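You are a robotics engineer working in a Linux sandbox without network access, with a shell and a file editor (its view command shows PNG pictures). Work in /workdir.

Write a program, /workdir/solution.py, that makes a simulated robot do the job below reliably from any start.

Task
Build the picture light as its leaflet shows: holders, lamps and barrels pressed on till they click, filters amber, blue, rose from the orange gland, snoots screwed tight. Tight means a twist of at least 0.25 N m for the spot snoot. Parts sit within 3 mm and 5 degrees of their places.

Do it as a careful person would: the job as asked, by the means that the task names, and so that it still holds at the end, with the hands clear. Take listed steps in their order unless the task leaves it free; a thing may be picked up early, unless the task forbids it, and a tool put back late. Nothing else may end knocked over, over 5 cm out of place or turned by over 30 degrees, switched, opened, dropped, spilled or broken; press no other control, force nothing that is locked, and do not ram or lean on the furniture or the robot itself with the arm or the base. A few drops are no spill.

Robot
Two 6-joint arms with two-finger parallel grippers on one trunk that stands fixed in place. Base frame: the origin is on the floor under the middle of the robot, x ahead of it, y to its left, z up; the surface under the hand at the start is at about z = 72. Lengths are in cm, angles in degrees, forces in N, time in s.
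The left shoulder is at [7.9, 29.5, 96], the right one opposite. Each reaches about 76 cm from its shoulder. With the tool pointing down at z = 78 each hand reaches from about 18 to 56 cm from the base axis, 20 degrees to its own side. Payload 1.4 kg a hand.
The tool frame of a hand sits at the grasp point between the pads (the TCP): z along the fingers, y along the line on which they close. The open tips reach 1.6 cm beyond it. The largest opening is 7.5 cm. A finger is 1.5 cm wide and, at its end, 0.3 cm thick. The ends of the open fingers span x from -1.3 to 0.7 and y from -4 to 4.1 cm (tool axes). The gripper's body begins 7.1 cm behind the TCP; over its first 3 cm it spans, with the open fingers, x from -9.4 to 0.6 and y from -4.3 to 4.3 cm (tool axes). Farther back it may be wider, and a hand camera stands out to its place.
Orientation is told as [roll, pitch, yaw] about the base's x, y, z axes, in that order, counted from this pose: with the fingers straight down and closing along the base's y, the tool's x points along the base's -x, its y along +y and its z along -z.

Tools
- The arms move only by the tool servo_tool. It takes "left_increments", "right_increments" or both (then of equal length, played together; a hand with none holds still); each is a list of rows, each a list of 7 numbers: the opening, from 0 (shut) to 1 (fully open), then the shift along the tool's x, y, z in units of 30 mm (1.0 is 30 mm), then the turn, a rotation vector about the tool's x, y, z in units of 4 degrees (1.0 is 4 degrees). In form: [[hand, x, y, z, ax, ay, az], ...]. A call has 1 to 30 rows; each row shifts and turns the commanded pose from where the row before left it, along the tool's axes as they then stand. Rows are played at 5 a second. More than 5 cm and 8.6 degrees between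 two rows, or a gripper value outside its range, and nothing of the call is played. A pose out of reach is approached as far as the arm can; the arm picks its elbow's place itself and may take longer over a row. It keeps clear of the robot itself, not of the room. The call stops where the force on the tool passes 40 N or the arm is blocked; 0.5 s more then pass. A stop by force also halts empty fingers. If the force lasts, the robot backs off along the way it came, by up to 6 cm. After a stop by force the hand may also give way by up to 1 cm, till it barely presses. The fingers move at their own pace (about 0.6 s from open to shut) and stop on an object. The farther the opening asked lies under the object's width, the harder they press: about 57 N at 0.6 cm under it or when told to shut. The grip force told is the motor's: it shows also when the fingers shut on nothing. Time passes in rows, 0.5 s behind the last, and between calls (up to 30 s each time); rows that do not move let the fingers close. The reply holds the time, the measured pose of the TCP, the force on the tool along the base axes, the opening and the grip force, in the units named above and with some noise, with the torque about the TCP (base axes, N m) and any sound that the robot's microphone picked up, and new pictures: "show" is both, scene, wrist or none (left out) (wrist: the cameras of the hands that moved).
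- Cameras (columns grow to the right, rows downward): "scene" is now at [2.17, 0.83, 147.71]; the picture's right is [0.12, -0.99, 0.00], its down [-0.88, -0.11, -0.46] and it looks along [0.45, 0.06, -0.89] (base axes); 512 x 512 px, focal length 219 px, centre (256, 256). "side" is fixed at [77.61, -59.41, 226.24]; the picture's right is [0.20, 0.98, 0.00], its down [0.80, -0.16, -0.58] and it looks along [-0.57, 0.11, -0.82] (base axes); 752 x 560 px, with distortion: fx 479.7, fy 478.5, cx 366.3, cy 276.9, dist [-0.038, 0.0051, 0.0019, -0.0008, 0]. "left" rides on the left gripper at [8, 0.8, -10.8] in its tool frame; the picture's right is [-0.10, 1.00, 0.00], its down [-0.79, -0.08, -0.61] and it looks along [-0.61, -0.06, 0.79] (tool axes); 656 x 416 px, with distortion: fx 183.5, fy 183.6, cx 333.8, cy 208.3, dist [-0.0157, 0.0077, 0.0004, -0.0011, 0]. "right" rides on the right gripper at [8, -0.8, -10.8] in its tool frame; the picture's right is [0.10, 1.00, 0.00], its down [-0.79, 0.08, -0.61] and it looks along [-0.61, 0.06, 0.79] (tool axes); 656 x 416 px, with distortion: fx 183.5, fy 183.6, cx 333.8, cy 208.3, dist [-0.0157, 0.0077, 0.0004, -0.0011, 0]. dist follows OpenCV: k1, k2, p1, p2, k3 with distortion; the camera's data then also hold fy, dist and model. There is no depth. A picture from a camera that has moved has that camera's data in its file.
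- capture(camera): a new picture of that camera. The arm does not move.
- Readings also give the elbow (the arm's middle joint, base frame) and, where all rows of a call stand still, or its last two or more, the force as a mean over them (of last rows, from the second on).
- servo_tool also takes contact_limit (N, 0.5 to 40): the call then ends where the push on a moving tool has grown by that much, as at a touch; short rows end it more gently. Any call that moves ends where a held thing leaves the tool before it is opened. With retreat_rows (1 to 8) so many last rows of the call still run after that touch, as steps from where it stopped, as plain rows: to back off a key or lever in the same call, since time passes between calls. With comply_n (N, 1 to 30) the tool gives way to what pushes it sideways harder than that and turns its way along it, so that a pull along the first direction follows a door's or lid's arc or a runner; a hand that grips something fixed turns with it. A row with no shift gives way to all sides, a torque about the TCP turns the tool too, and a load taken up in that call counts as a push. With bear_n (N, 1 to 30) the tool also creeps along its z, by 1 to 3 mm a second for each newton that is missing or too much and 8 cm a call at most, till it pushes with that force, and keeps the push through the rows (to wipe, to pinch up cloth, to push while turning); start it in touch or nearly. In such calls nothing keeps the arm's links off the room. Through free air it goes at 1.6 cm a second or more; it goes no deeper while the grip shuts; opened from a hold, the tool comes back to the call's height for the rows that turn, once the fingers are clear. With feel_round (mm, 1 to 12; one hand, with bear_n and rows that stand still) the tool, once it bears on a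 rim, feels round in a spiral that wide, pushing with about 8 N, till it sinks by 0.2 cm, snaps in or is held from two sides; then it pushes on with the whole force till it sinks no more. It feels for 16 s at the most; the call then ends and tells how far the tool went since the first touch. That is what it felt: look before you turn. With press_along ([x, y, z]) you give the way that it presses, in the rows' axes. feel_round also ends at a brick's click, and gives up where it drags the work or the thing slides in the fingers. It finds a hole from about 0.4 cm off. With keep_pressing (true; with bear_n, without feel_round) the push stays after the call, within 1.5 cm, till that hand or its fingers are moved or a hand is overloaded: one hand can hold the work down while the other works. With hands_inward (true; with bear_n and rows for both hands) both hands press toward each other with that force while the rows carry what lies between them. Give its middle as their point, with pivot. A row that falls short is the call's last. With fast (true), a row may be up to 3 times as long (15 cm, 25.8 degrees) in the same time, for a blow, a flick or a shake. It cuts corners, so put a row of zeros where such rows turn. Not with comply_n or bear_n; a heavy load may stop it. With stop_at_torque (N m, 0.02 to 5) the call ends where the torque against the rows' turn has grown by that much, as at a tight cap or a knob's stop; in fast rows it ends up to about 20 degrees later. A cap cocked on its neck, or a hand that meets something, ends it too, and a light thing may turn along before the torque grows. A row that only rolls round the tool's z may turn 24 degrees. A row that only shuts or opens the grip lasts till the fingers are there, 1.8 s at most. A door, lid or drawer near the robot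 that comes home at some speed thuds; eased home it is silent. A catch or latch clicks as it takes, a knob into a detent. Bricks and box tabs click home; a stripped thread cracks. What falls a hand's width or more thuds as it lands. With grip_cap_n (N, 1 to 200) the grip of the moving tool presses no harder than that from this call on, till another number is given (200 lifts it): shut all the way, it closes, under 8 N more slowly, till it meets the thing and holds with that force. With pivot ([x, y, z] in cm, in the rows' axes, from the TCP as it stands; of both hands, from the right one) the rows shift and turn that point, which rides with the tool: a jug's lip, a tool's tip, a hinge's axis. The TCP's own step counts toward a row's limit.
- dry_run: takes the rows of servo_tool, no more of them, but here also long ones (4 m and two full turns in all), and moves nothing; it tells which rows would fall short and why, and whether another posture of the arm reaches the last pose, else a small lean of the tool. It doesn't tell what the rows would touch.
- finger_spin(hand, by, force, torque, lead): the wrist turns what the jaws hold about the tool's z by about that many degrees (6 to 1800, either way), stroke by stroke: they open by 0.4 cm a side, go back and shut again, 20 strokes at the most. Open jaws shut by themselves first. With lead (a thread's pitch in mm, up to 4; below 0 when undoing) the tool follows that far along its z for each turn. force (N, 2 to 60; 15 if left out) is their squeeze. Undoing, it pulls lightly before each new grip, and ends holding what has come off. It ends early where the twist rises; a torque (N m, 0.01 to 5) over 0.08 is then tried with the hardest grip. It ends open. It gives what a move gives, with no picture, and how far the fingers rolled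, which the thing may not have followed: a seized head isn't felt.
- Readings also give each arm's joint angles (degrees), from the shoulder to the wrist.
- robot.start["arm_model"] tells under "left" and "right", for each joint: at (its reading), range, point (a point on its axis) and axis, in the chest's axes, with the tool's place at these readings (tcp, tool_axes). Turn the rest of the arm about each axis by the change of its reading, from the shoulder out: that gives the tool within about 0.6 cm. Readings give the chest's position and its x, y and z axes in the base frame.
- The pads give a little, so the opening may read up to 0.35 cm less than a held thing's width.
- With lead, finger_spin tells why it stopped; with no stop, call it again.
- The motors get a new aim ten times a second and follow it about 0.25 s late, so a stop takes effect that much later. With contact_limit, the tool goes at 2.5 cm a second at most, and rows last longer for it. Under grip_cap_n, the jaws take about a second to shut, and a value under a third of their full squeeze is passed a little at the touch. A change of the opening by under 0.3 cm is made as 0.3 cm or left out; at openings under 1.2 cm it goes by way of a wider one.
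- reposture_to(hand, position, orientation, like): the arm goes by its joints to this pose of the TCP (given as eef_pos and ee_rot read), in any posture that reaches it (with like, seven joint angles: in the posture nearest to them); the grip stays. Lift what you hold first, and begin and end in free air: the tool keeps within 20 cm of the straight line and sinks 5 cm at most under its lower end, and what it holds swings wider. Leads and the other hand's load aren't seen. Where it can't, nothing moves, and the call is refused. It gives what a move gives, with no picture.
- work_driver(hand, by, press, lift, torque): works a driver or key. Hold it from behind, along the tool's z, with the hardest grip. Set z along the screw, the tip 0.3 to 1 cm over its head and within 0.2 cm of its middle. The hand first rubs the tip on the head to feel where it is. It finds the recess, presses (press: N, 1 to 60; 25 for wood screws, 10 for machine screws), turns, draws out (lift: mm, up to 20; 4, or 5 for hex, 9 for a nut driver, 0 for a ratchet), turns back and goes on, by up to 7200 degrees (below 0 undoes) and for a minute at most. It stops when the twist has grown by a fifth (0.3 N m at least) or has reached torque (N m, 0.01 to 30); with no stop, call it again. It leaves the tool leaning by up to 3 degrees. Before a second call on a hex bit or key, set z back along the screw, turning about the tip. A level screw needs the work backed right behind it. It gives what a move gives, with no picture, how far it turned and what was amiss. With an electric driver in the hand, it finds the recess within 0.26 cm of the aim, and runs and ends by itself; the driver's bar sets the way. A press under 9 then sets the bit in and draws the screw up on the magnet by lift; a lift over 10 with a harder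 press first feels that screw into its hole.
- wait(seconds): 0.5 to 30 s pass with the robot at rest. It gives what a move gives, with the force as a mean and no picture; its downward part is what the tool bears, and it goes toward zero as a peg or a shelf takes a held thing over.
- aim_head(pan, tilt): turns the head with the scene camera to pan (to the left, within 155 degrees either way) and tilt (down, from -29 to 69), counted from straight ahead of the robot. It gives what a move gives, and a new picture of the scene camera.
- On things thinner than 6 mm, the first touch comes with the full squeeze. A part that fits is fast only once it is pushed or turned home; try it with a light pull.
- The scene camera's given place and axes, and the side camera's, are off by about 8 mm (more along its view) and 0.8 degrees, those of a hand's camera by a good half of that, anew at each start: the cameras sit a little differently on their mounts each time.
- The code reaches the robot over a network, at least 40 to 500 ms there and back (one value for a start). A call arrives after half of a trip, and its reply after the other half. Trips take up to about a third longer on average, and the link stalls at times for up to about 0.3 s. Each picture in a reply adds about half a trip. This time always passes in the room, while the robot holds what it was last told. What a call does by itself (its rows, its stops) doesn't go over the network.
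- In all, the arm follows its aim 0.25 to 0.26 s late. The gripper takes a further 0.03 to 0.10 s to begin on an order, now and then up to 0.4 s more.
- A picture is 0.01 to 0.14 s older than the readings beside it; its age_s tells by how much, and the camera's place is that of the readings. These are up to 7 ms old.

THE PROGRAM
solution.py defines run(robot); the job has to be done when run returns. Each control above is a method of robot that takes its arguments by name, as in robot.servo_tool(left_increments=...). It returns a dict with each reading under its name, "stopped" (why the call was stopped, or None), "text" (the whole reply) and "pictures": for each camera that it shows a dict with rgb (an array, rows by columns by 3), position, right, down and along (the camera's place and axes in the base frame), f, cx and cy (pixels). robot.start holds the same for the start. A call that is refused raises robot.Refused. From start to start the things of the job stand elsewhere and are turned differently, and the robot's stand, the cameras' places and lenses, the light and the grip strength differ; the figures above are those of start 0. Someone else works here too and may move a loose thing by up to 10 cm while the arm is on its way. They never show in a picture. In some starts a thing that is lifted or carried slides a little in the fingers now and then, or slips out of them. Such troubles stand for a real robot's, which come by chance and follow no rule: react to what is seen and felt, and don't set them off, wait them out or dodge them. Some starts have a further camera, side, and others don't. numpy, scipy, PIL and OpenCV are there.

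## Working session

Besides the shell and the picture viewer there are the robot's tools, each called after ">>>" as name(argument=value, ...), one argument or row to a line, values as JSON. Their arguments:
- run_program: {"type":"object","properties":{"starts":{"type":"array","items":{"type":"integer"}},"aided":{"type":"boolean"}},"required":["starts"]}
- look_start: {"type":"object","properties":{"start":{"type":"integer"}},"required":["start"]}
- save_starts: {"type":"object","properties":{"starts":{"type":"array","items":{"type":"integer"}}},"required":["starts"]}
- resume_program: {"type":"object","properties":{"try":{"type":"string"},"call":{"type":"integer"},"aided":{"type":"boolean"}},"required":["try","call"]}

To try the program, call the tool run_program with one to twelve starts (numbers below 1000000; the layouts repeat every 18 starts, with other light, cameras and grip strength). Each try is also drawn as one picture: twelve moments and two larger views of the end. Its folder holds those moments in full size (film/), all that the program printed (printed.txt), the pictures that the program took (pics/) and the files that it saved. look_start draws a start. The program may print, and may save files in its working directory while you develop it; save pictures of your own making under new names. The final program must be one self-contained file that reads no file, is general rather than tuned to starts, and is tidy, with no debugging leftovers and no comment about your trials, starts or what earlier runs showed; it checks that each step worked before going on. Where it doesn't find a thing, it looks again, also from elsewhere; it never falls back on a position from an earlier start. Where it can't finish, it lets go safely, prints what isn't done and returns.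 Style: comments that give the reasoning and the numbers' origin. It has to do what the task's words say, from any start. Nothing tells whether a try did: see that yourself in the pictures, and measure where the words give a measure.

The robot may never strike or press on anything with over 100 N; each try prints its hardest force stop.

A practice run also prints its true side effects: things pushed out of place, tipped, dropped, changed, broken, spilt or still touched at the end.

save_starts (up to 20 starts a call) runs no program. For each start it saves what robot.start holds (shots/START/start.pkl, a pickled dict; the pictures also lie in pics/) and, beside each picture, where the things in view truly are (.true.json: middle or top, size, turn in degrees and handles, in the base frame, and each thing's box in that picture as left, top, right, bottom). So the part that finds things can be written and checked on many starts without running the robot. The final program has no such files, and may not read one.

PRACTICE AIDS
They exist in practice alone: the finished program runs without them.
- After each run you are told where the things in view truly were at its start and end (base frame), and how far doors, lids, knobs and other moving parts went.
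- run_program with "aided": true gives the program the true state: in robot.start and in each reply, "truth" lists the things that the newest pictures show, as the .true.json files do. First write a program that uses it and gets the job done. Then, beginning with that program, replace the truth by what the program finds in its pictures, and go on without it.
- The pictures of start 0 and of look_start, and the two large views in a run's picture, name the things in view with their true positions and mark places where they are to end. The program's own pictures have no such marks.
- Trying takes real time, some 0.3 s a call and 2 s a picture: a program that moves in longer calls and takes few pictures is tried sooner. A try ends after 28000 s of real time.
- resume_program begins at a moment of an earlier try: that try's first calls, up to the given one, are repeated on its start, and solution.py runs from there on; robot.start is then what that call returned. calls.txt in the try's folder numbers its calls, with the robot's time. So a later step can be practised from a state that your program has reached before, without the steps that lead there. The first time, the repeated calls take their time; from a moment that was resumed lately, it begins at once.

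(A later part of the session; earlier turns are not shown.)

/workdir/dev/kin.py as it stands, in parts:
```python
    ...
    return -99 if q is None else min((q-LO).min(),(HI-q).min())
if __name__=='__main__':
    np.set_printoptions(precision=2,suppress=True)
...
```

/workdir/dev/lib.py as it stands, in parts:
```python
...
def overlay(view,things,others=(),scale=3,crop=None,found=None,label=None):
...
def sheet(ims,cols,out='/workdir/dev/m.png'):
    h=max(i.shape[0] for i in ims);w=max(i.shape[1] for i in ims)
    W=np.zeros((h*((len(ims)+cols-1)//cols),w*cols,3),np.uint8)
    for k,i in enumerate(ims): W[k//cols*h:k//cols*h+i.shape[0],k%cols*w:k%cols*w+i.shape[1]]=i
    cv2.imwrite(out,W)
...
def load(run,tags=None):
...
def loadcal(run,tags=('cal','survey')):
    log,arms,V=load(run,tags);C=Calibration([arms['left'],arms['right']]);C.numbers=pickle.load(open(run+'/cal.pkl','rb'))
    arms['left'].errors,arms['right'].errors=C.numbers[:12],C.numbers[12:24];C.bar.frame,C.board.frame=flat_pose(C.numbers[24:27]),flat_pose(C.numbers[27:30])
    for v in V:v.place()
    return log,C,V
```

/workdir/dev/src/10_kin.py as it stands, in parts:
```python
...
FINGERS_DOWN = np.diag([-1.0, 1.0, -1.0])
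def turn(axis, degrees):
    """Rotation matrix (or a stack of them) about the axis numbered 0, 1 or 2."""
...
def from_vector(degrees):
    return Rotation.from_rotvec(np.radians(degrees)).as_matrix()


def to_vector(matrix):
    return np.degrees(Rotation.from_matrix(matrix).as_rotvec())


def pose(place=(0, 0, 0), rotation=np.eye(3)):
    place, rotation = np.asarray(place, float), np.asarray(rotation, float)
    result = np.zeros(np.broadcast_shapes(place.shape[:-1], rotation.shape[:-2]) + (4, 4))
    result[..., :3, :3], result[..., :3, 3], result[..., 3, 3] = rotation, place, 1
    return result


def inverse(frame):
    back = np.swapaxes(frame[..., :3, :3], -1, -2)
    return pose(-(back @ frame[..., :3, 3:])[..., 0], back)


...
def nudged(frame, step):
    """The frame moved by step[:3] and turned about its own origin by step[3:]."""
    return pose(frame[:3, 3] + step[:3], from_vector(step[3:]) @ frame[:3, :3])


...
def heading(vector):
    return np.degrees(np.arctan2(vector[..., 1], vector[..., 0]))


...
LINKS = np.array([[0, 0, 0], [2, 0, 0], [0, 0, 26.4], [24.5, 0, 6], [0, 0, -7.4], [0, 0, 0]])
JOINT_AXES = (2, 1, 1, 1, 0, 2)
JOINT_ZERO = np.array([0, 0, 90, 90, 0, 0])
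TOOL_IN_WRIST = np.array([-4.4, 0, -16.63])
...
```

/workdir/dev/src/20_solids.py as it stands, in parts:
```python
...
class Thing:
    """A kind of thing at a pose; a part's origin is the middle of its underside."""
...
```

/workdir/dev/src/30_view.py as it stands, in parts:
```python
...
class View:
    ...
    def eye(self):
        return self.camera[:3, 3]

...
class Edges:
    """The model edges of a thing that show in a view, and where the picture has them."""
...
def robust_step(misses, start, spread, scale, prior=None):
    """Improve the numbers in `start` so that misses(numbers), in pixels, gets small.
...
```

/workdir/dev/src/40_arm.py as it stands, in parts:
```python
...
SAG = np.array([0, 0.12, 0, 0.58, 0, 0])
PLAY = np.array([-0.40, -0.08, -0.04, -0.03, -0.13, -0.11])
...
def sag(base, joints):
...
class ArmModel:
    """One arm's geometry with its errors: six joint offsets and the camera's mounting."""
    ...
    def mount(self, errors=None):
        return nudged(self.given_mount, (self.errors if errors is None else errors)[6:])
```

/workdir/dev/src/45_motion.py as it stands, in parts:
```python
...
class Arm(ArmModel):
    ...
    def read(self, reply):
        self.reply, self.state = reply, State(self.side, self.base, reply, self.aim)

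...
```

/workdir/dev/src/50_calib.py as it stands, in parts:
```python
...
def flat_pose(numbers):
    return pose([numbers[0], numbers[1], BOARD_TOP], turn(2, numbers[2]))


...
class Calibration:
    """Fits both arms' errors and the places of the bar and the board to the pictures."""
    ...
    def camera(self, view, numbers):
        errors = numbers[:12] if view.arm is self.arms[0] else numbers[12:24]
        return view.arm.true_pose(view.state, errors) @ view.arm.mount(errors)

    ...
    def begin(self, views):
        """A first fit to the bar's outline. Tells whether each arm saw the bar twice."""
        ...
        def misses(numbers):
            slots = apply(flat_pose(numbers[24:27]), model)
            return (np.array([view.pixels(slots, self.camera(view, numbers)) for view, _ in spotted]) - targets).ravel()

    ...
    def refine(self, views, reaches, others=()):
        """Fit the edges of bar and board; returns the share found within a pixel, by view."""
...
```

View /workdir/dev/m.png

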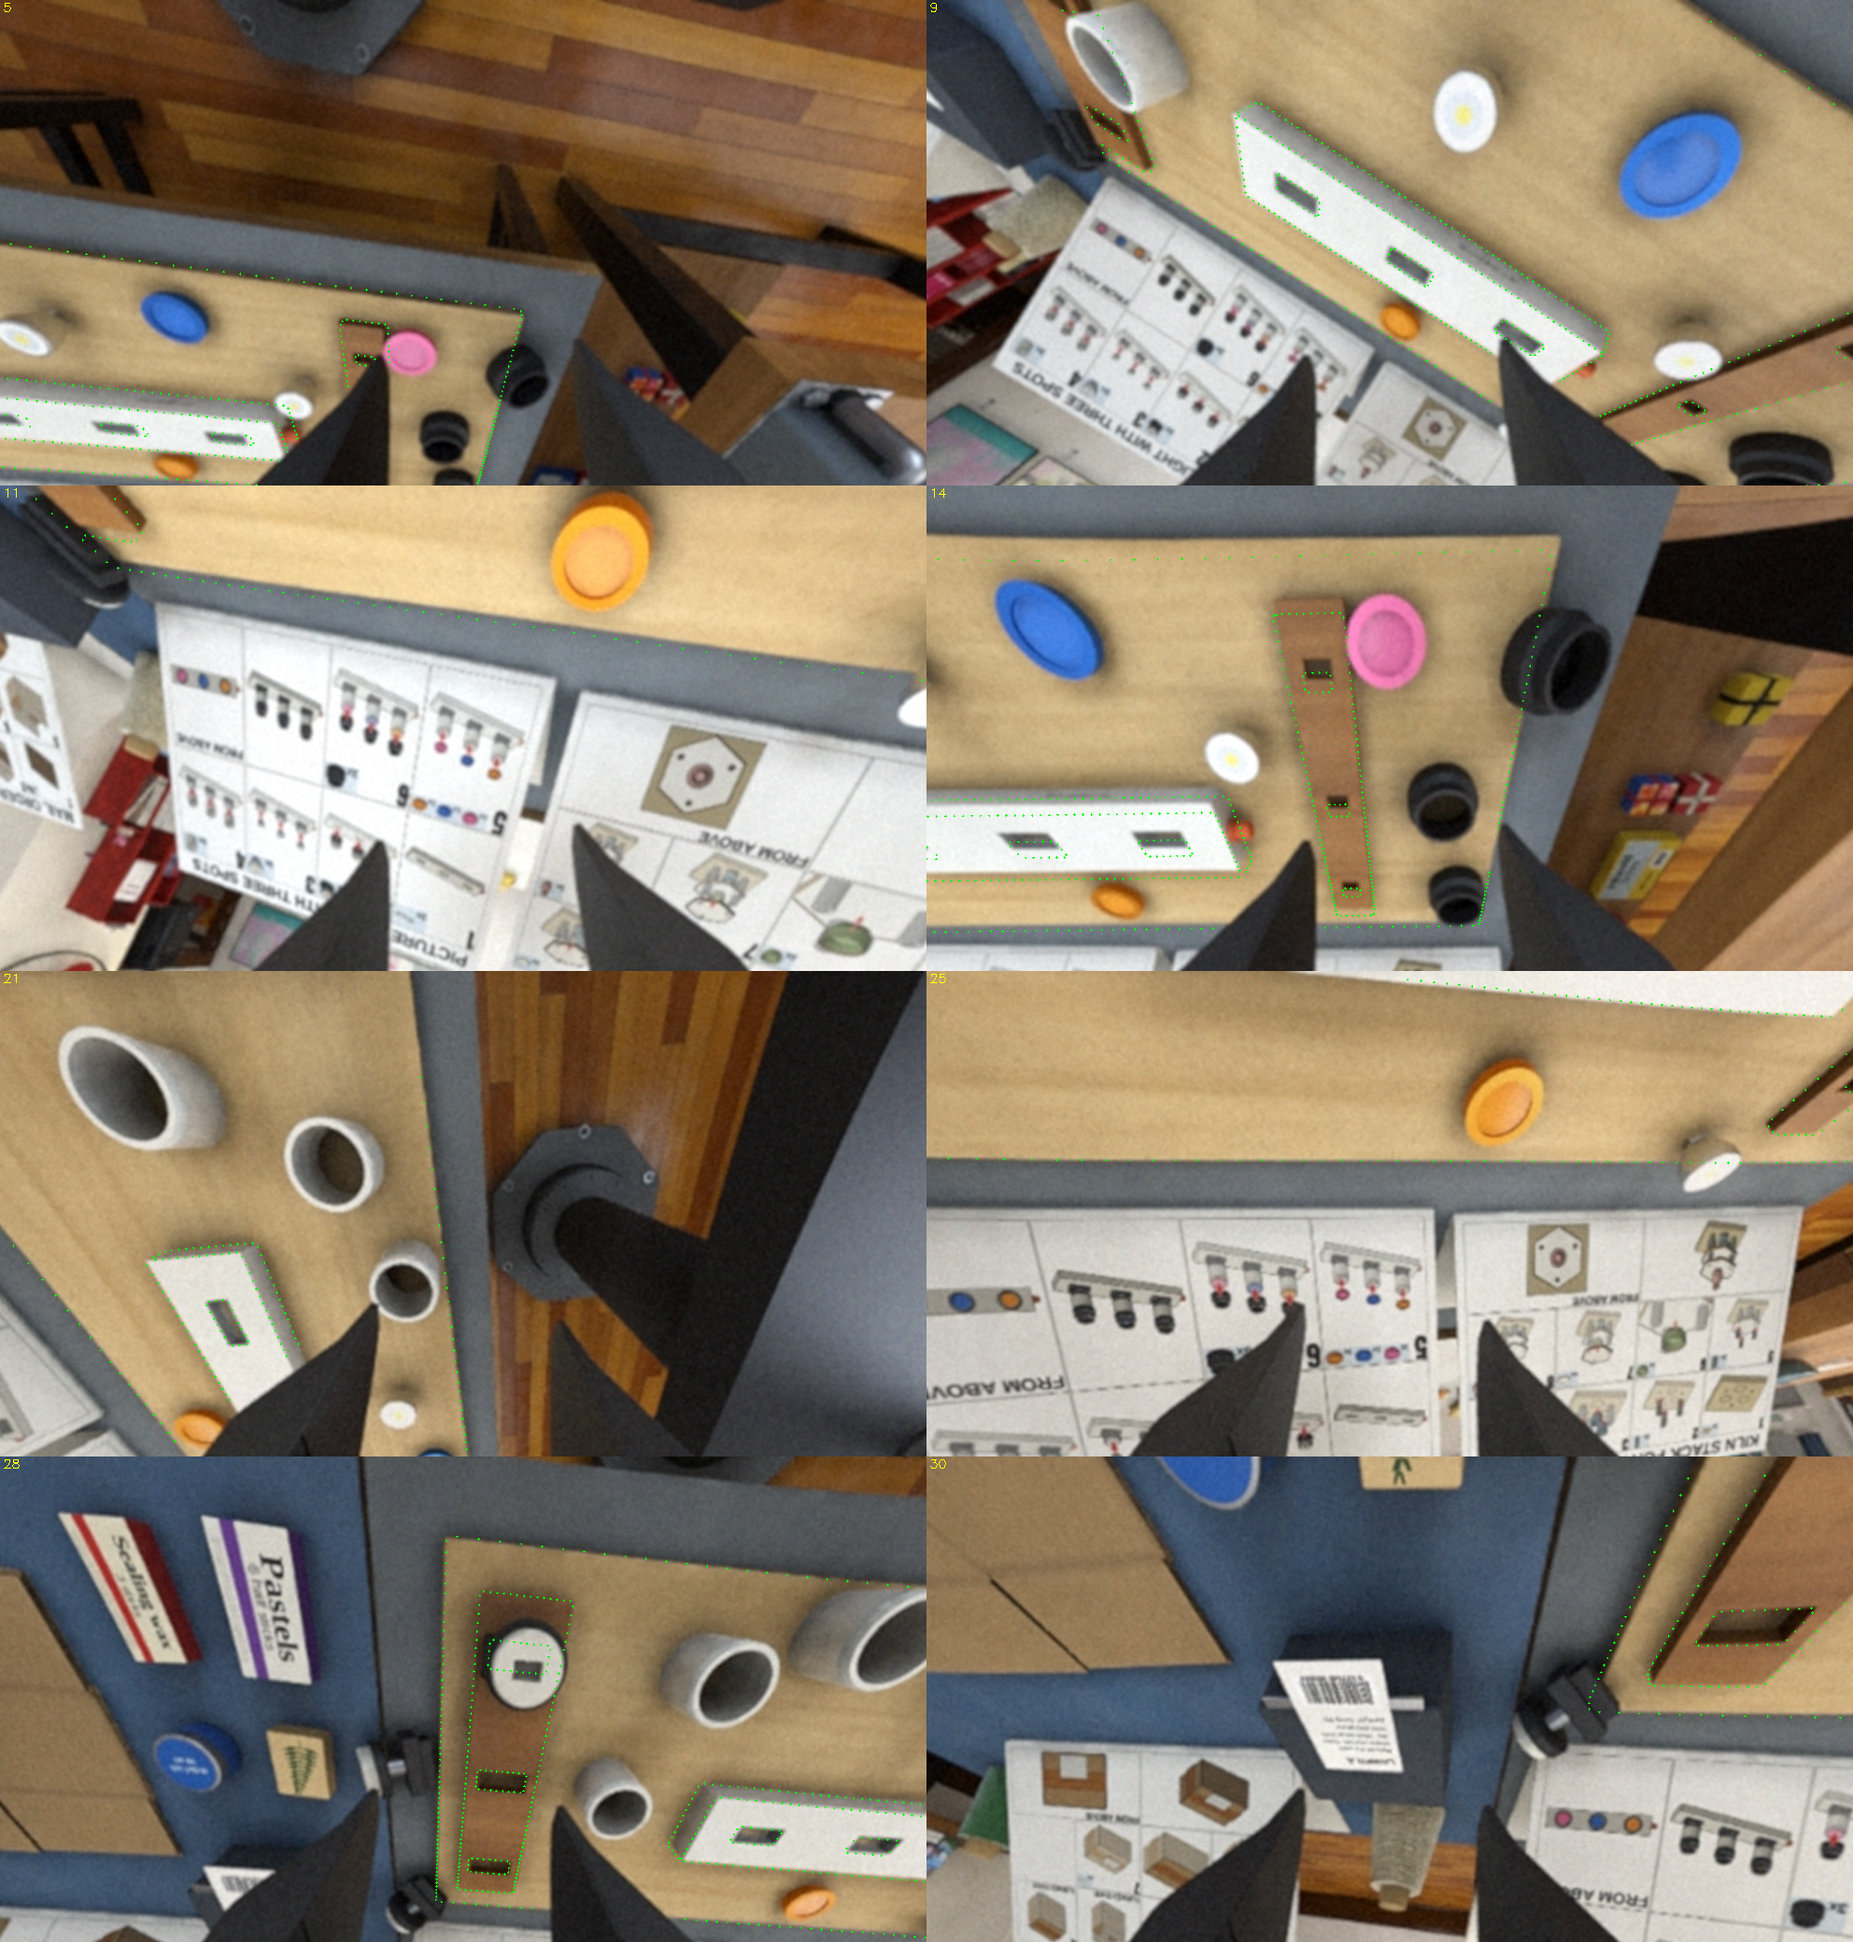

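```bash
cd /workdir; cat > dev/t2.py <<'E'
exec(open('/workdir/dev/lib.py').read())
import time
for run in sys.argv[1:]:
    log,arms,V=load(run,['cal','survey']);t=time.time()
    C=Calibration([arms['left'],arms['right']]);c=[v for v in V if v.entry['tag']=='cal']
    ok=C.begin(V);print(run,ok,C.numbers[24:27],round(time.time()-t,1))
    q=C.refine(V,(12,10,8,6,5,4,3,2,1.5,1.5));print('   ',(q*10).astype(int),C.numbers[24:],round(time.time()-t,1),[(t['centre'],t['yaw']) for t in log[0]['rep']['truth'] if t['name']=='ceiling bar'])
    print('   ',C.numbers[:12],C.numbers[12:24])
    pickle.dump(C.numbers,open(run+'/cal.pkl','wb'))
E
python3 dev/t2.py runs/010_start*
```

```text
runs/010_start18 True [ 34.87   5.24 -88.32] 3.3
    [7 7 8 7 8 7 8 8 5 7 7 5 7 7 8 8 8 8 6 8 8 7 7 3 2 6] [ 34.63   5.04 -88.86  32.51   4.93 -88.89] 6.2 [([34.9, 5.8, 74.5], -89.0)]
    [-0.08 -1.69  0.92 -1.06 -0.21 -0.33  0.06 -0.05  0.21 -0.48 -0.29  0.01] [-1.2  -1.7   1.01 -0.45  2.71 -2.47  0.29 -0.28  0.07  0.09 -0.21  0.08]
runs/010_start19 True [ 45.08   9.13 -84.75] 3.4
    [4 4 7 5 6 5 4 5 5 5 3 1 4 5 1 3 3 6 4 4 4 5 4 1 0 1] [ 46.7    9.15 -83.84  43.98  10.23 -82.97] 6.0 [([46.3, 7.6, 74.5], 95.0)]
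    [ 0.65 -2.34  1.47 -1.97  0.59 -0.69 -0.81 -0.45 -0.06 -0.37  0.27  0.07] [ 0.19 -2.19  0.99 -3.66  1.84  0.4   0.21  0.3  -0.03  0.36 -0.67 -0.05]
runs/010_start20 True [ 47.32  -2.06 -91.48] 3.3
    [7 7 6 5 8 3 8 3 8 7 8 7 8 4 6 8 3 5 7 2 5 8 4 6 3 7] [ 47.6   -3.47 -93.01  45.53  -3.28 -92.92] 6.2 [([49.2, -1.8, 74.5], -92.0)]
    [-1.77 -2.06  2.54 -1.51  1.5   1.46  0.55  0.26 -1.49 -0.07 -0.01 -0.06] [-1.71 -1.62  4.14  0.15  1.64 -2.25 -0.06 -0.19 -1.27  0.36 -0.28  0.07]
runs/010_start21 True [ 48.34   0.05 -90.59] 3.4
    [7 7 7 8 5 6 0 5 8 7 2 6 4 1 6 6 6 7 7 8 3 8 5 5 6 5] [ 49.38   0.47 -90.69  47.34   0.55 -90.44] 6.1 [([50.0, 0.9, 74.5], -91.0)]
    [ 0.72 -3.17  4.76 -2.85 -0.8   2.07 -0.91 -0.09 -0.11 -0.36 -0.31 -0.04] [ 0.48 -2.1   3.03 -3.55  0.16 -0.44 -0.56  0.17 -0.42  0.69 -0.22 -0.01]
runs/010_start22 True [ 44.25   5.69 -89.77] 3.3
    [7 5 7 5 8 7 8 5 8 7 3 3 4 8 7 6 7 9 8 8 8 8 8 7 8 7] [ 45.08   4.19 -90.18  43.     4.12 -90.15] 6.2 [([45.2, 6.3, 74.5], -89.0)]
    [-1.85 -2.41  2.47 -5.05  1.54  0.21 -0.26 -0.26 -0.25 -0.96 -0.41  0.03] [-0.93 -2.04  1.59  0.06 -1.49  0.06 -0.24 -0.09  0.51  0.28  0.    0.01]
runs/010_start23 True [ 42.55  -0.51 -92.04] 3.4
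    [7 5 7 6 7 3 2 3 3 3 7 7 7 6 4 8 7 6 2 5 4 7 2 6 6 4] [ 42.81  -0.78 -93.39  40.8   -0.51 -93.3 ] 6.4 [([43.7, 0.4, 74.5], -93.0)]
    [-0.22 -2.16  2.03 -1.46 -0.98 -1.22 -0.51  0.02 -0.05 -0.41  0.6   0.02] [-0.44 -2.51  2.74 -1.44  1.13  0.12 -0.09  0.88  0.14  1.02 -0.05 -0.12]
runs/010_start24 True [ 50.9  -0.3 -90.5] 3.4
    [7 8 6 7 7 1 9 1 8 7 7 3 7 4 6 9 6 8 8 9 4 8 5 6 4 5] [ 51.9   -2.86 -92.63  49.75  -2.81 -92.61] 6.1 [([52.4, 0.2, 74.5], -90.0)]
    [-2.37 -1.61  1.34 -3.87 -0.99  3.97 -0.67 -0.09  0.13 -0.35 -0.03 -0.07] [-2.4  -1.82  2.18  1.07 -0.81 -0.35 -0.27  0.39 -0.73  0.2  -0.2  -0.04]
runs/010_start25 True [ 49.99   3.03 -90.38] 3.4
    [7 8 3 8 8 7 8 7 9 7 7 6 8 6 8 7 7 8 8 8 6 9 8 3 5 7] [ 50.52   6.79 -87.79  48.39   6.74 -87.78] 6.1 [([51.0, 5.9, 74.5], -90.0)]
    [ 2.18 -2.1   2.1   0.85  0.68 -0.71  0.2   0.03 -0.3  -0.37 -0.13  0.01] [ 1.97 -2.43  1.71 -4.27  1.87  2.35 -0.04  0.01  0.38  0.3  -0.66 -0.05]
runs/010_start26 True [ 35.12  10.22 -90.92] 3.7
    [7 5 7 7 8 6 8 8 7 6 7 6 6 6 7 2 7 8 5 7 8 7 7 7 6 5] [ 34.66   9.98 -89.81  32.55   9.88 -89.85] 6.7 [([36.0, 10.9, 74.5], -90.0)]
    [ 0.36 -1.47  1.03  0.66 -0.74 -2.97  0.56 -0.3  -0.22  0.1  -0.27  0.1 ] [ 0.14 -1.5   1.16  1.45 -0.1   0.09 -0.67  0.2  -0.05  0.74 -0.23 -0.02]
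```

```bash
cd /workdir; cat > dev/t4.py <<'E'
exec(open('/workdir/dev/lib.py').read())
for run in sys.argv[1:]:
    log,C,V=loadcal(run)
    for v in V: v.c0=v.camera.copy();v.d=np.zeros(6)
    rel=np.zeros(3);b0=C.numbers[27:].copy()
    for reach in (12,9,7,5,4,3,2,2,1.5):
        E=[]
        for v in V:
            for it in range(1):
                e=(Edges(v,C.bar,[C.board],reach,4),Edges(v,C.board,[C.bar],reach,5))
                f=lambda d:np.concatenate([a.misses(t.frame,nudged(v.c0,d)) for a,t in zip(e,(C.bar,C.board))])
                v.d,v.cov=robust_step(f,v.d,np.array([1,1,1,1.5,1.5,1.5]),max(reach/2.5,.7),np.zeros(6));v.camera=nudged(v.c0,v.d);v.r=f(v.d);v.n=e[0].shown+e[1].shown;v.e=e
        if reach<=7:
            def g(x): return np.concatenate([np.concatenate([a.misses(t,nudged(v.c0,x[3+6*k:9+6*k])) for a,t in zip(v.e,(C.bar.frame,flat_pose(b0+x[:3])))]) for k,v in enumerate(V)]) 
            if reach in(7,4,2):
                x,_=robust_step(g,np.r_[rel,np.concatenate([v.d for v in V])],np.r_[3,3,3,np.tile([1,1,1,1.5,1.5,1.5],len(V))],max(reach/2.5,.7),np.zeros(3+6*len(V)));rel=x[:3];C.board.frame=flat_pose(b0+rel)
                for k,v in enumerate(V): v.d=x[3+6*k:9+6*k];v.camera=nudged(v.c0,v.d)
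    print(run,(inverse(C.board.frame)@C.bar.frame)[:2,3],(b0+rel)[2]-C.numbers[26],np.array([int(10*(abs(v.r)<1).sum()/max(v.n,1)) for v in V]),np.median(abs(np.concatenate([v.r for v in V]))).round(2))
    pickle.dump(dict(views=[(v.arm.side,v.state,v.camera,v.cov,(abs(v.r)<1).sum()/max(v.n,1),v.i) for v in V],bar=C.bar.frame,board=C.board.frame),open(run+'/free.pkl','wb'))
    if len(sys.argv)==2:
        for v in V: v.hand=Thing('hand',v.camera@inverse(v.arm.mount()),v.hand.solids)
        sheet([overlay(V[int(k)],[C.bar,C.board],scale=2,crop=(80,0,576,260)) for k in (0,4,9,11,17,22)],2)
E
(python3 dev/t4.py runs/010_start1[89] runs/010_start2[01] & python3 dev/t4.py runs/010_start2[2-6]; wait); python3 dev/t4.py runs/010_start19
```

```text
runs/010_start18 [0.06 2.07] -0.031029022257101246 [8 7 9 8 8 8 8 8 8 8 8 7 8 7 8 8 8 8 8 8 8 8 6 8 7 7] 0.2
runs/010_start19 [1.42 2.56] 0.8879415181373105 [4 4 7 5 6 5 4 5 5 5 4 5 4 5 1 3 3 6 4 4 4 5 4 2 1 2] 0.15
runs/010_start20 [0.06 2.06] 0.0035412425286267535 [7 8 7 7 9 8 9 9 9 9 9 9 9 6 7 8 8 9 8 8 8 8 7 8 6 7] 0.22
runs/010_start21 [0.07 2.08] 0.011844020877845196 [8 8 8 8 9 9 8 9 8 8 9 9 8 8 7 8 8 9 9 8 8 8 7 8 8 7] 0.2
runs/010_start22 [-0.01  2.06] -0.014652212143161591 [7 7 8 7 8 8 8 9 8 8 8 9 8 7 7 8 8 9 8 8 9 8 8 8 8 7] 0.19
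runs/010_start23 [0.04 2.06] 0.005610741285238419 [7 7 8 8 8 8 8 8 8 8 7 7 8 7 7 9 8 9 8 8 8 8 7 8 7 7] 0.2
runs/010_start24 [0.05 2.06] 0.025540800581723033 [7 8 8 7 8 8 9 8 9 8 8 9 8 7 7 9 7 8 8 9 8 8 8 8 7 7] 0.21
runs/010_start25 [0.04 2.07] 0.05108389428907856 [7 8 9 7 9 9 8 8 9 8 7 8 8 8 8 7 8 9 8 7 8 9 8 9 8 8] 0.2
runs/010_start26 [0.01 2.07] -0.028774166636722498 [7 8 9 8 8 8 8 9 8 8 8 8 8 8 7 6 8 8 8 8 8 8 7 8 7 7] 0.2
runs/010_start19 [1.42 2.56] 0.8879415181373105 [4 4 7 5 6 5 4 5 5 5 4 5 4 5 1 3 3 6 4 4 4 5 4 2 1 2] 0.15
```

View /workdir/dev/m.png

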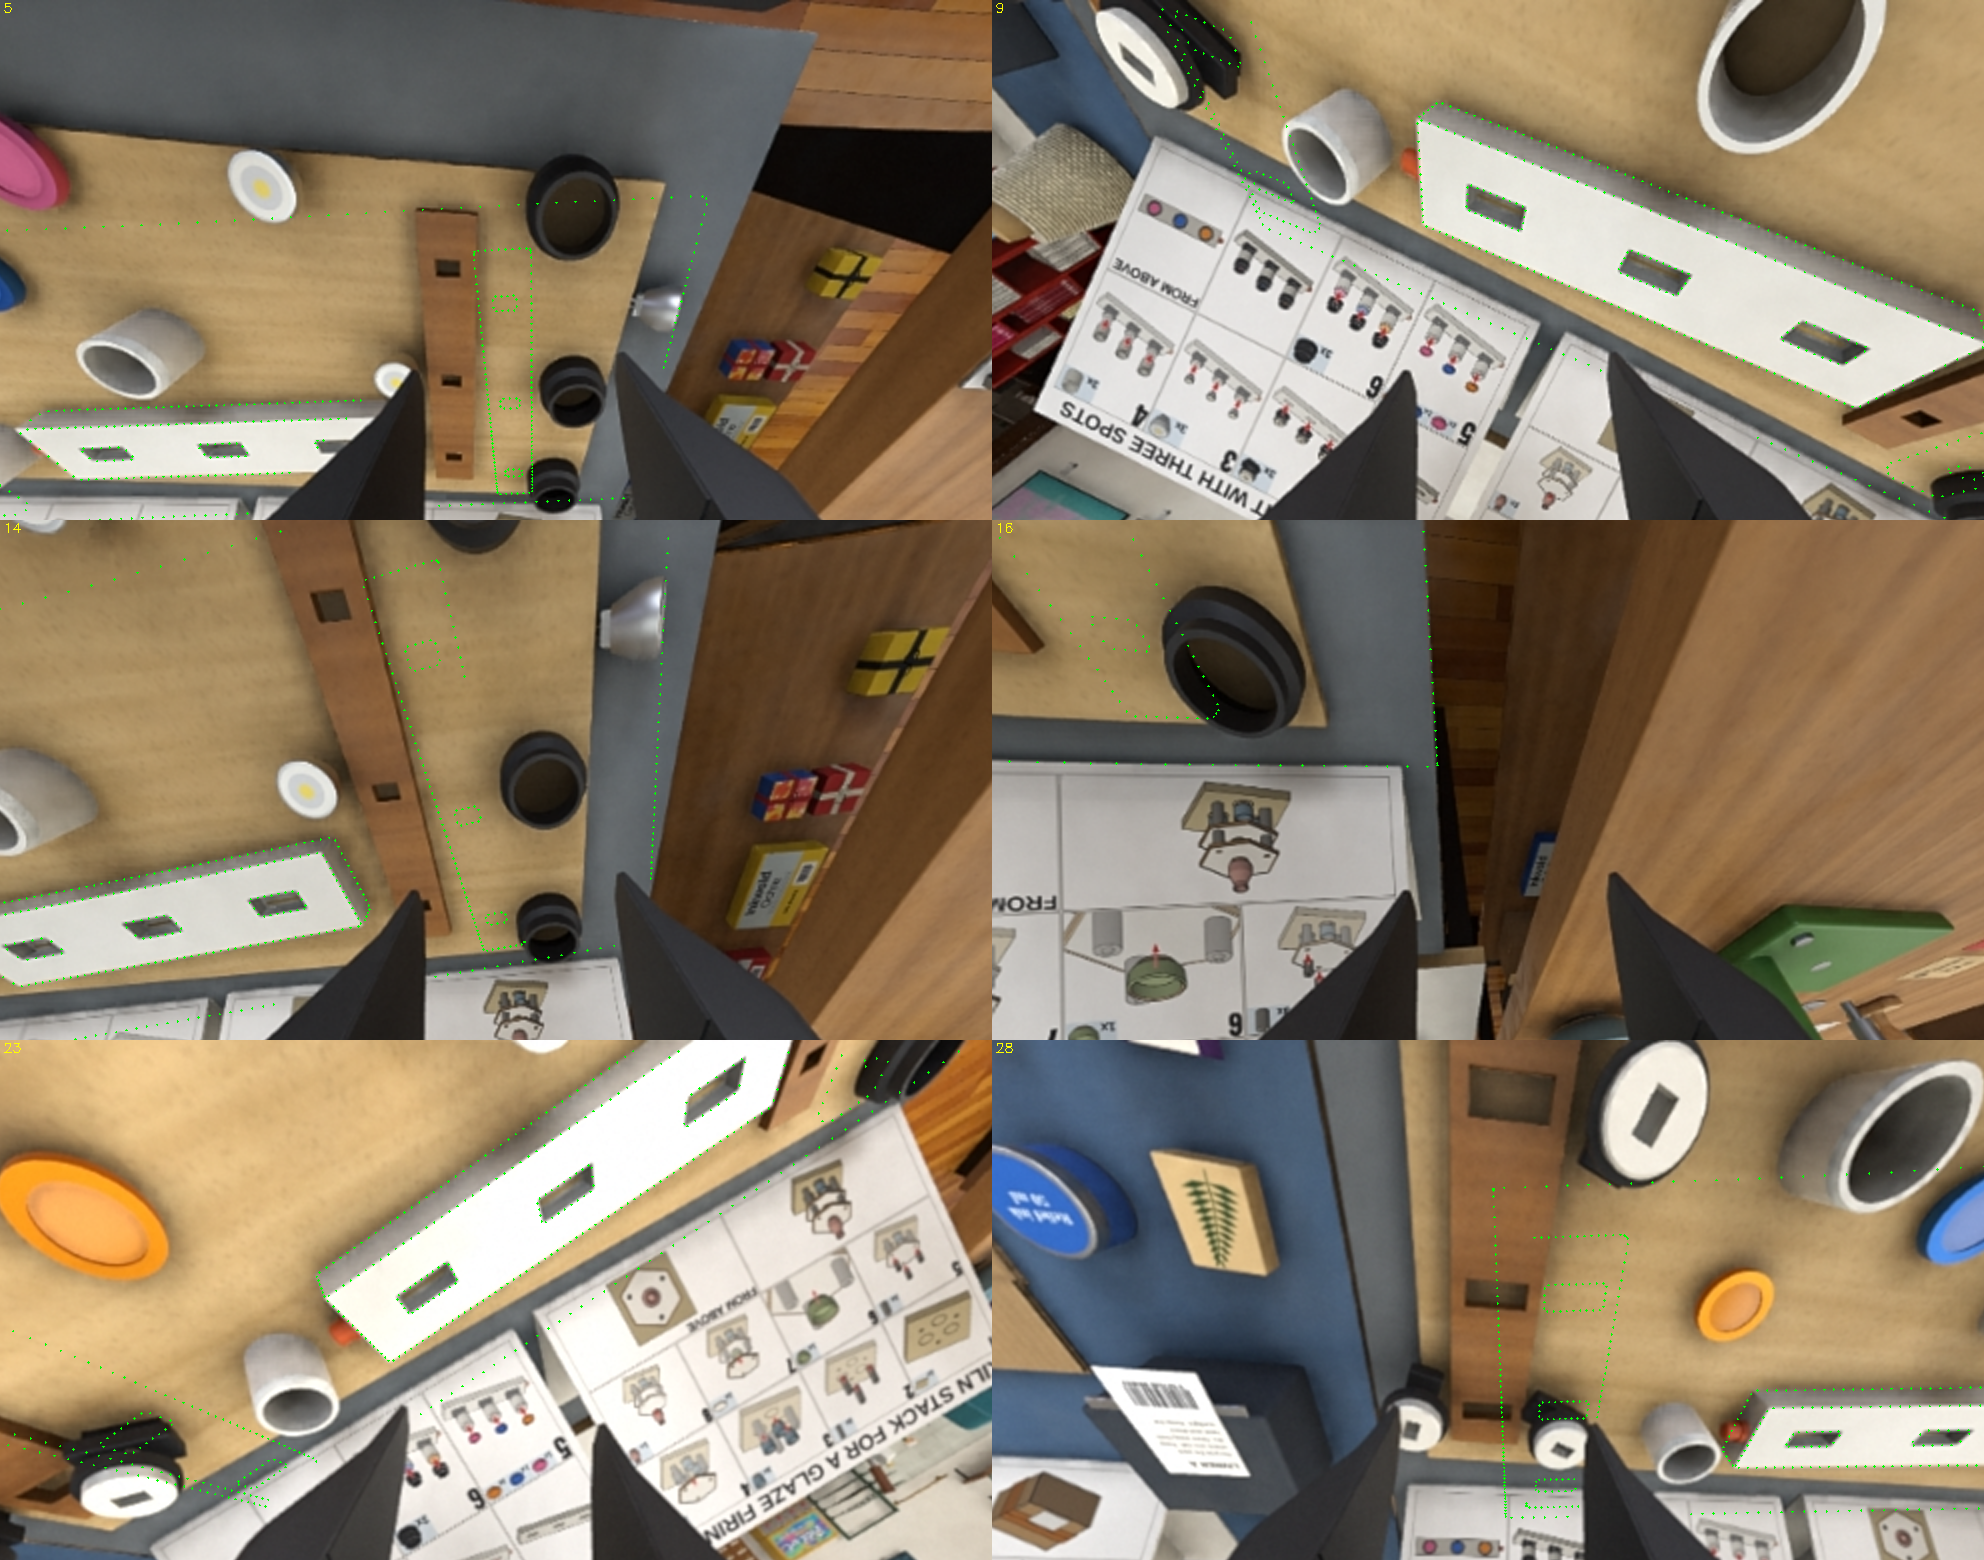

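```bash
cd /workdir; cat > dev/t5.py <<'E'
exec(open('/workdir/dev/lib.py').read())
D=[]
for run in sorted(glob.glob('runs/010_start*')):
    if run.endswith('19'):continue
    d=pickle.load(open(run+'/free.pkl','rb'));log=pickle.load(open(run+'/log.pkl','rb'));d['arms']={s:ArmModel(s,log[0]['rep']) for s in('left','right')}
    t=[t for t in log[0]['rep']['truth'] if t['name']=='ceiling bar'][0];d['truth']=t;d['run']=run
    d['views']=[v for v in d['views'] if np.sqrt(np.trace(v[3][:3,:3]))<.35 and v[4]>.6]
    D.append(d);del log
pickle.dump([{k:(v if k!='arms' else {s:(a.base,a.given_mount) for s,a in v.items()}) for k,v in d.items() if k!='views'}|{'views':[(v[0],v[1].joints,v[1].lag,v[2],v[3],v[5]) for v in d['views']]} for d in D],open('dev/free_all.pkl','wb'))
E
python3 dev/t5.py; cat > dev/t6.py <<'E'
exec(open('/workdir/dev/lib.py').read())
D=pickle.load(open('dev/free_all.pkl','rb'));SAG0=SAG.copy();SAG=np.ones(6)
def fk(base,q,dl,dr):
    f=pose(base)
    for k in range(6): f=f@pose(LINKS[k]+dl[k],from_vector(dr[k]))@pose((0,0,0),turn(JOINT_AXES[k],q[:,k]-JOINT_ZERO[k]))
    return f@pose(TOOL_IN_WRIST,FINGERS_DOWN)
G=dict(off=(6,3),mount=(6,.5),sag=(6,.5),play=(6,.5),sgn=(6,.4),scale=(6,1.5),quad=(6,1.),link=(18,.3),axis=(18,.5),base=(3,.5),btilt=(3,.5),gs=(6,.5))
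def fit(d,groups,verbose=False):
    S={}
    for s in('left','right'):
        v=[v for v in d['views'] if v[0]==s];q=np.array([a[1] for a in v]);base=d['arms'][s][0]
        S[s]=dict(q=q,lag=np.array([a[2] for a in v]),cam=np.array([a[3] for a in v]),tau=np.array([sag(base,a) for a in q]),W=np.array([np.linalg.inv(np.linalg.cholesky(a[4]*.3+np.diag([.02]*3+[.03]*3)**2)) for a in v]),i=[a[5] for a in v])
    n=sum(G[g][0] for g in groups);sp=np.concatenate([np.full(*G[g]) for g in groups]*2+[[10,10,10]])
    def res(x,raw=False):
        out=[];W=pose([x[-3],x[-2],0],turn(2,x[-1]))
        for j,s in enumerate(S):
            p={g:np.zeros(G[g][0]) for g in G};o=j*n
            for g in groups: p[g]=x[o:o+G[g][0]];o+=G[g][0]
            a=S[s];dq=np.radians(a['q']-[0,30,90,50,0,0])
            q=a['q']+p['off']+(SAG0+p['sag'])*a['tau']+(PLAY+p['play'])*np.clip(a['lag'],-1,1)+p['sgn']*np.sign(a['lag'])+p['scale']*dq+p['quad']*dq**2+p['gs']*np.tanh(a['tau']/.1)
            dl=p['link'].reshape(6,3).copy();dl[0]+=p['base'];dr=p['axis'].reshape(6,3).copy();dr[0]+=p['btilt']
            c=W@fk(d['arms'][s][0],q,dl,dr)@nudged(d['arms'][s][1],p['mount'])
            r=np.c_[c[:,:3,3]-a['cam'][:,:3,3],to_vector(c[:,:3,:3]@np.swapaxes(a['cam'][:,:3,:3],1,2))]
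            out.append(r if raw else (a['W']@r[...,None]).ravel())
        return out if raw else np.r_[np.concatenate(out),x/sp]
    x=np.zeros(2*n+3)
    for it in range(4):
        r=res(x);J=np.stack([res(x+e)-r for e in 1e-4*np.eye(len(x))],1)/1e-4;x=x-np.linalg.lstsq(J,r,rcond=None)[0]
    r=res(x);raw=np.concatenate(res(x,True));B=inverse(pose([x[-3],x[-2],0],turn(2,x[-1])))@d['bar']@pose([-.9,0,0])
    ev=(r**2).sum()+np.linalg.slogdet((J*sp).T@(J*sp))[1]
    if verbose:
        print(d['run'],len(raw),'ev %.0f'%ev,raw.std(0),'bar err',B[:2,3]-d['truth']['centre'][:2],round(heading(B[:3,0])-d['truth']['yaw'],1))
        for j in range(2):
            o=j*n;t=''
            for g in groups:
                if g not in('link','axis','mount'): t+=f' {g} {x[o:o+G[g][0]]}'
                o+=G[g][0]
            print('   ',t)
    return ev
if __name__=='__main__' and len(sys.argv)==1:
  for extra in [[]]+[[g] for g in G if g not in('off','mount')]:
    print(extra,np.array([fit(d,['off','mount']+extra) for d in D]).astype(int))
elif len(sys.argv)>1:
  for d in D: fit(d,['off','mount']+sys.argv[1].split(','),True)
E
python3 dev/t6.py
```

```text
[] [1734 4480 5150 2557 6173 3981 2357 2766]
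['sag'] [1584 3926 4416 2363 5663 3550 2101 2375]
['play'] [1448 2838 2503 2021 3141 2569 2068 2108]
['sgn'] [1528 3112 2645 2082 3781 2783 2086 2180]
['scale'] [1556 3396 3471 2382 5180 2887 2053 2247]
['quad'] [1722 3779 4253 2484 5802 3098 2228 2568]
['link'] [1537 3857 4139 1904 5467 3491 1765 1949]
['axis'] [1147 3604 3733 1615 3729 2854 1610 1299]
['base'] [1712 4317 4815 2008 5765 3958 2015 2175]
['btilt'] [1260 4080 4804 1834 4374 3426 2003 1638]
['gs'] [1713 4273 5023 2487 5957 3844 2212 2697]
```

```bash
cd /workdir; cat > dev/t7.py <<'E'
import sys;sys.argv=['x'];__name__='x'
exec(open('/workdir/dev/t6.py').read())
cur=['off','mount','play','axis']
for extra in [[]]+[[g] for g in G if g not in cur]:
    print(extra,np.array([fit(d,cur+extra) for d in D]).astype(int))
E
python3 dev/t7.py; python3 dev/t6.py play,axis,link,btilt
```

```text
[] [ 984 2298 1981 1326 1656 1792 1425 1102]
['sag'] [ 960 2147 1906 1277 1621 1737 1357 1055]
['sgn'] [ 954 2174 1718 1264 1346 1591 1380  986]
['scale'] [ 914 2091 1691 1221 1606 1673 1306  966]
['quad'] [ 952 2034 1855 1318 1485 1598 1269 1072]
['link'] [ 889 1989 1745 1167 1491 1646 1205  884]
['base'] [ 917 2218 1935 1226 1598 1682 1299  919]
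['btilt'] [ 985 2299 1982 1326 1651 1792 1426 1098]
['gs'] [ 967 2162 1891 1316 1591 1653 1384 1081]
runs/010_start18 26 ev 891 [0.08 0.07 0.12 0.16 0.2  0.07] bar err [0.11 0.01] -0.1
     off [-0.5  -1.17  1.07 -1.56  0.18 -0.08] play [ 0.03  0.06 -0.   -0.17  0.09 -0.07] btilt [-0.02 -0.35 -0.01]
     off [-1.56 -0.97  0.57 -0.79  2.54 -2.41] play [ 0.1   0.02  0.02 -0.2  -0.01 -0.01] btilt [ 0.08 -0.35 -0.04]
runs/010_start20 24 ev 1990 [0.14 0.19 0.3  0.25 0.24 0.21] bar err [-1.12 -0.81] -1.0
     off [-1.98 -1.82  0.15  0.62  1.4   1.61] play [-0.08 -0.03  0.03 -0.35  0.04 -0.28] btilt [-0.1  -0.21 -0.06]
     off [-0.26 -1.13  1.08  2.31  1.67 -2.79] play [-0.21 -0.05  0.23 -0.26 -0.11 -0.34] btilt [-0.14 -0.32 -0.01]
runs/010_start21 23 ev 1747 [0.12 0.18 0.23 0.21 0.29 0.24] bar err [-0.21  0.14] 0.3
     off [-0.5  -2.31 -0.    1.09 -0.33  2.97] play [-0.24  0.04  0.13 -0.38 -0.14 -0.33] btilt [-0.1  -0.05 -0.01]
     off [ 1.32 -1.31  1.91 -3.88 -0.51 -1.  ] play [ 0.1   0.04  0.13 -0.31 -0.02 -0.29] btilt [ 0.13 -0.39  0.04]
runs/010_start22 24 ev 1168 [0.09 0.12 0.21 0.14 0.24 0.13] bar err [ 0.31 -1.14] -1.4
     off [-1.71 -1.39  0.31 -3.07  1.75  1.02] play [ 0.22  0.18  0.18 -0.05 -0.05 -0.06] btilt [ 0.04 -0.33 -0.05]
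     off [-0.32 -1.08  0.59  0.07 -1.65 -0.59] play [ 0.09 -0.03 -0.01 -0.07  0.05 -0.07] btilt [ 0.17 -0.37 -0.01]
runs/010_start23 25 ev 1487 [0.11 0.08 0.12 0.13 0.23 0.15] bar err [-0.06 -0.17] -0.2
     off [-0.13 -1.07  0.13 -0.48  0.06  0.13] play [-0.17  0.07  0.13 -0.4  -0.07 -0.43] btilt [-0.03 -0.57 -0.  ]
     off [ 0.02 -0.22  0.71 -2.22  0.94 -1.73] play [-0.05 -0.03 -0.01 -0.36 -0.   -0.35] btilt [ 0.1  -0.73  0.  ]
runs/010_start24 22 ev 1645 [0.17 0.14 0.22 0.16 0.3  0.23] bar err [ 0.03 -2.06] -2.6
     off [-2.57 -1.2   1.1  -3.89 -0.6   5.35] play [-0.22  0.07  0.12 -0.32 -0.04 -0.34] btilt [-0.01 -0.2  -0.07]
     off [-1.04 -0.79  0.68  1.17 -1.1  -1.09] play [-0.09  0.07  0.04 -0.3  -0.06 -0.25] btilt [ 0.26 -0.61 -0.03]
runs/010_start25 23 ev 1207 [0.12 0.12 0.16 0.17 0.18 0.16] bar err [-0.29  1.77] 2.2
     off [ 1.78 -1.79 -0.74  2.73  0.89 -0.51] play [ 0.12  0.05  0.04 -0.1  -0.02 -0.05] btilt [-0.03 -0.32  0.05]
     off [ 1.87 -1.45  1.11 -4.07  1.65  2.16] play [ 0.24  0.04 -0.   -0.09  0.    0.01] btilt [ 0.06 -0.32  0.05]
runs/010_start26 25 ev 883 [0.06 0.09 0.11 0.16 0.12 0.1 ] bar err [-0.59 -0.28] -0.5
     off [-0.02 -0.55  0.7   0.01 -0.48 -3.4 ] play [ 0.04 -0.02 -0.03 -0.16  0.02 -0.01] btilt [ 0.01 -0.54 -0.  ]
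     off [-1.03  0.13  0.73  0.2  -0.22  0.52] play [ 0.22 -0.03 -0.02 -0.24  0.05  0.06] btilt [ 0.2  -0.43 -0.03]
```

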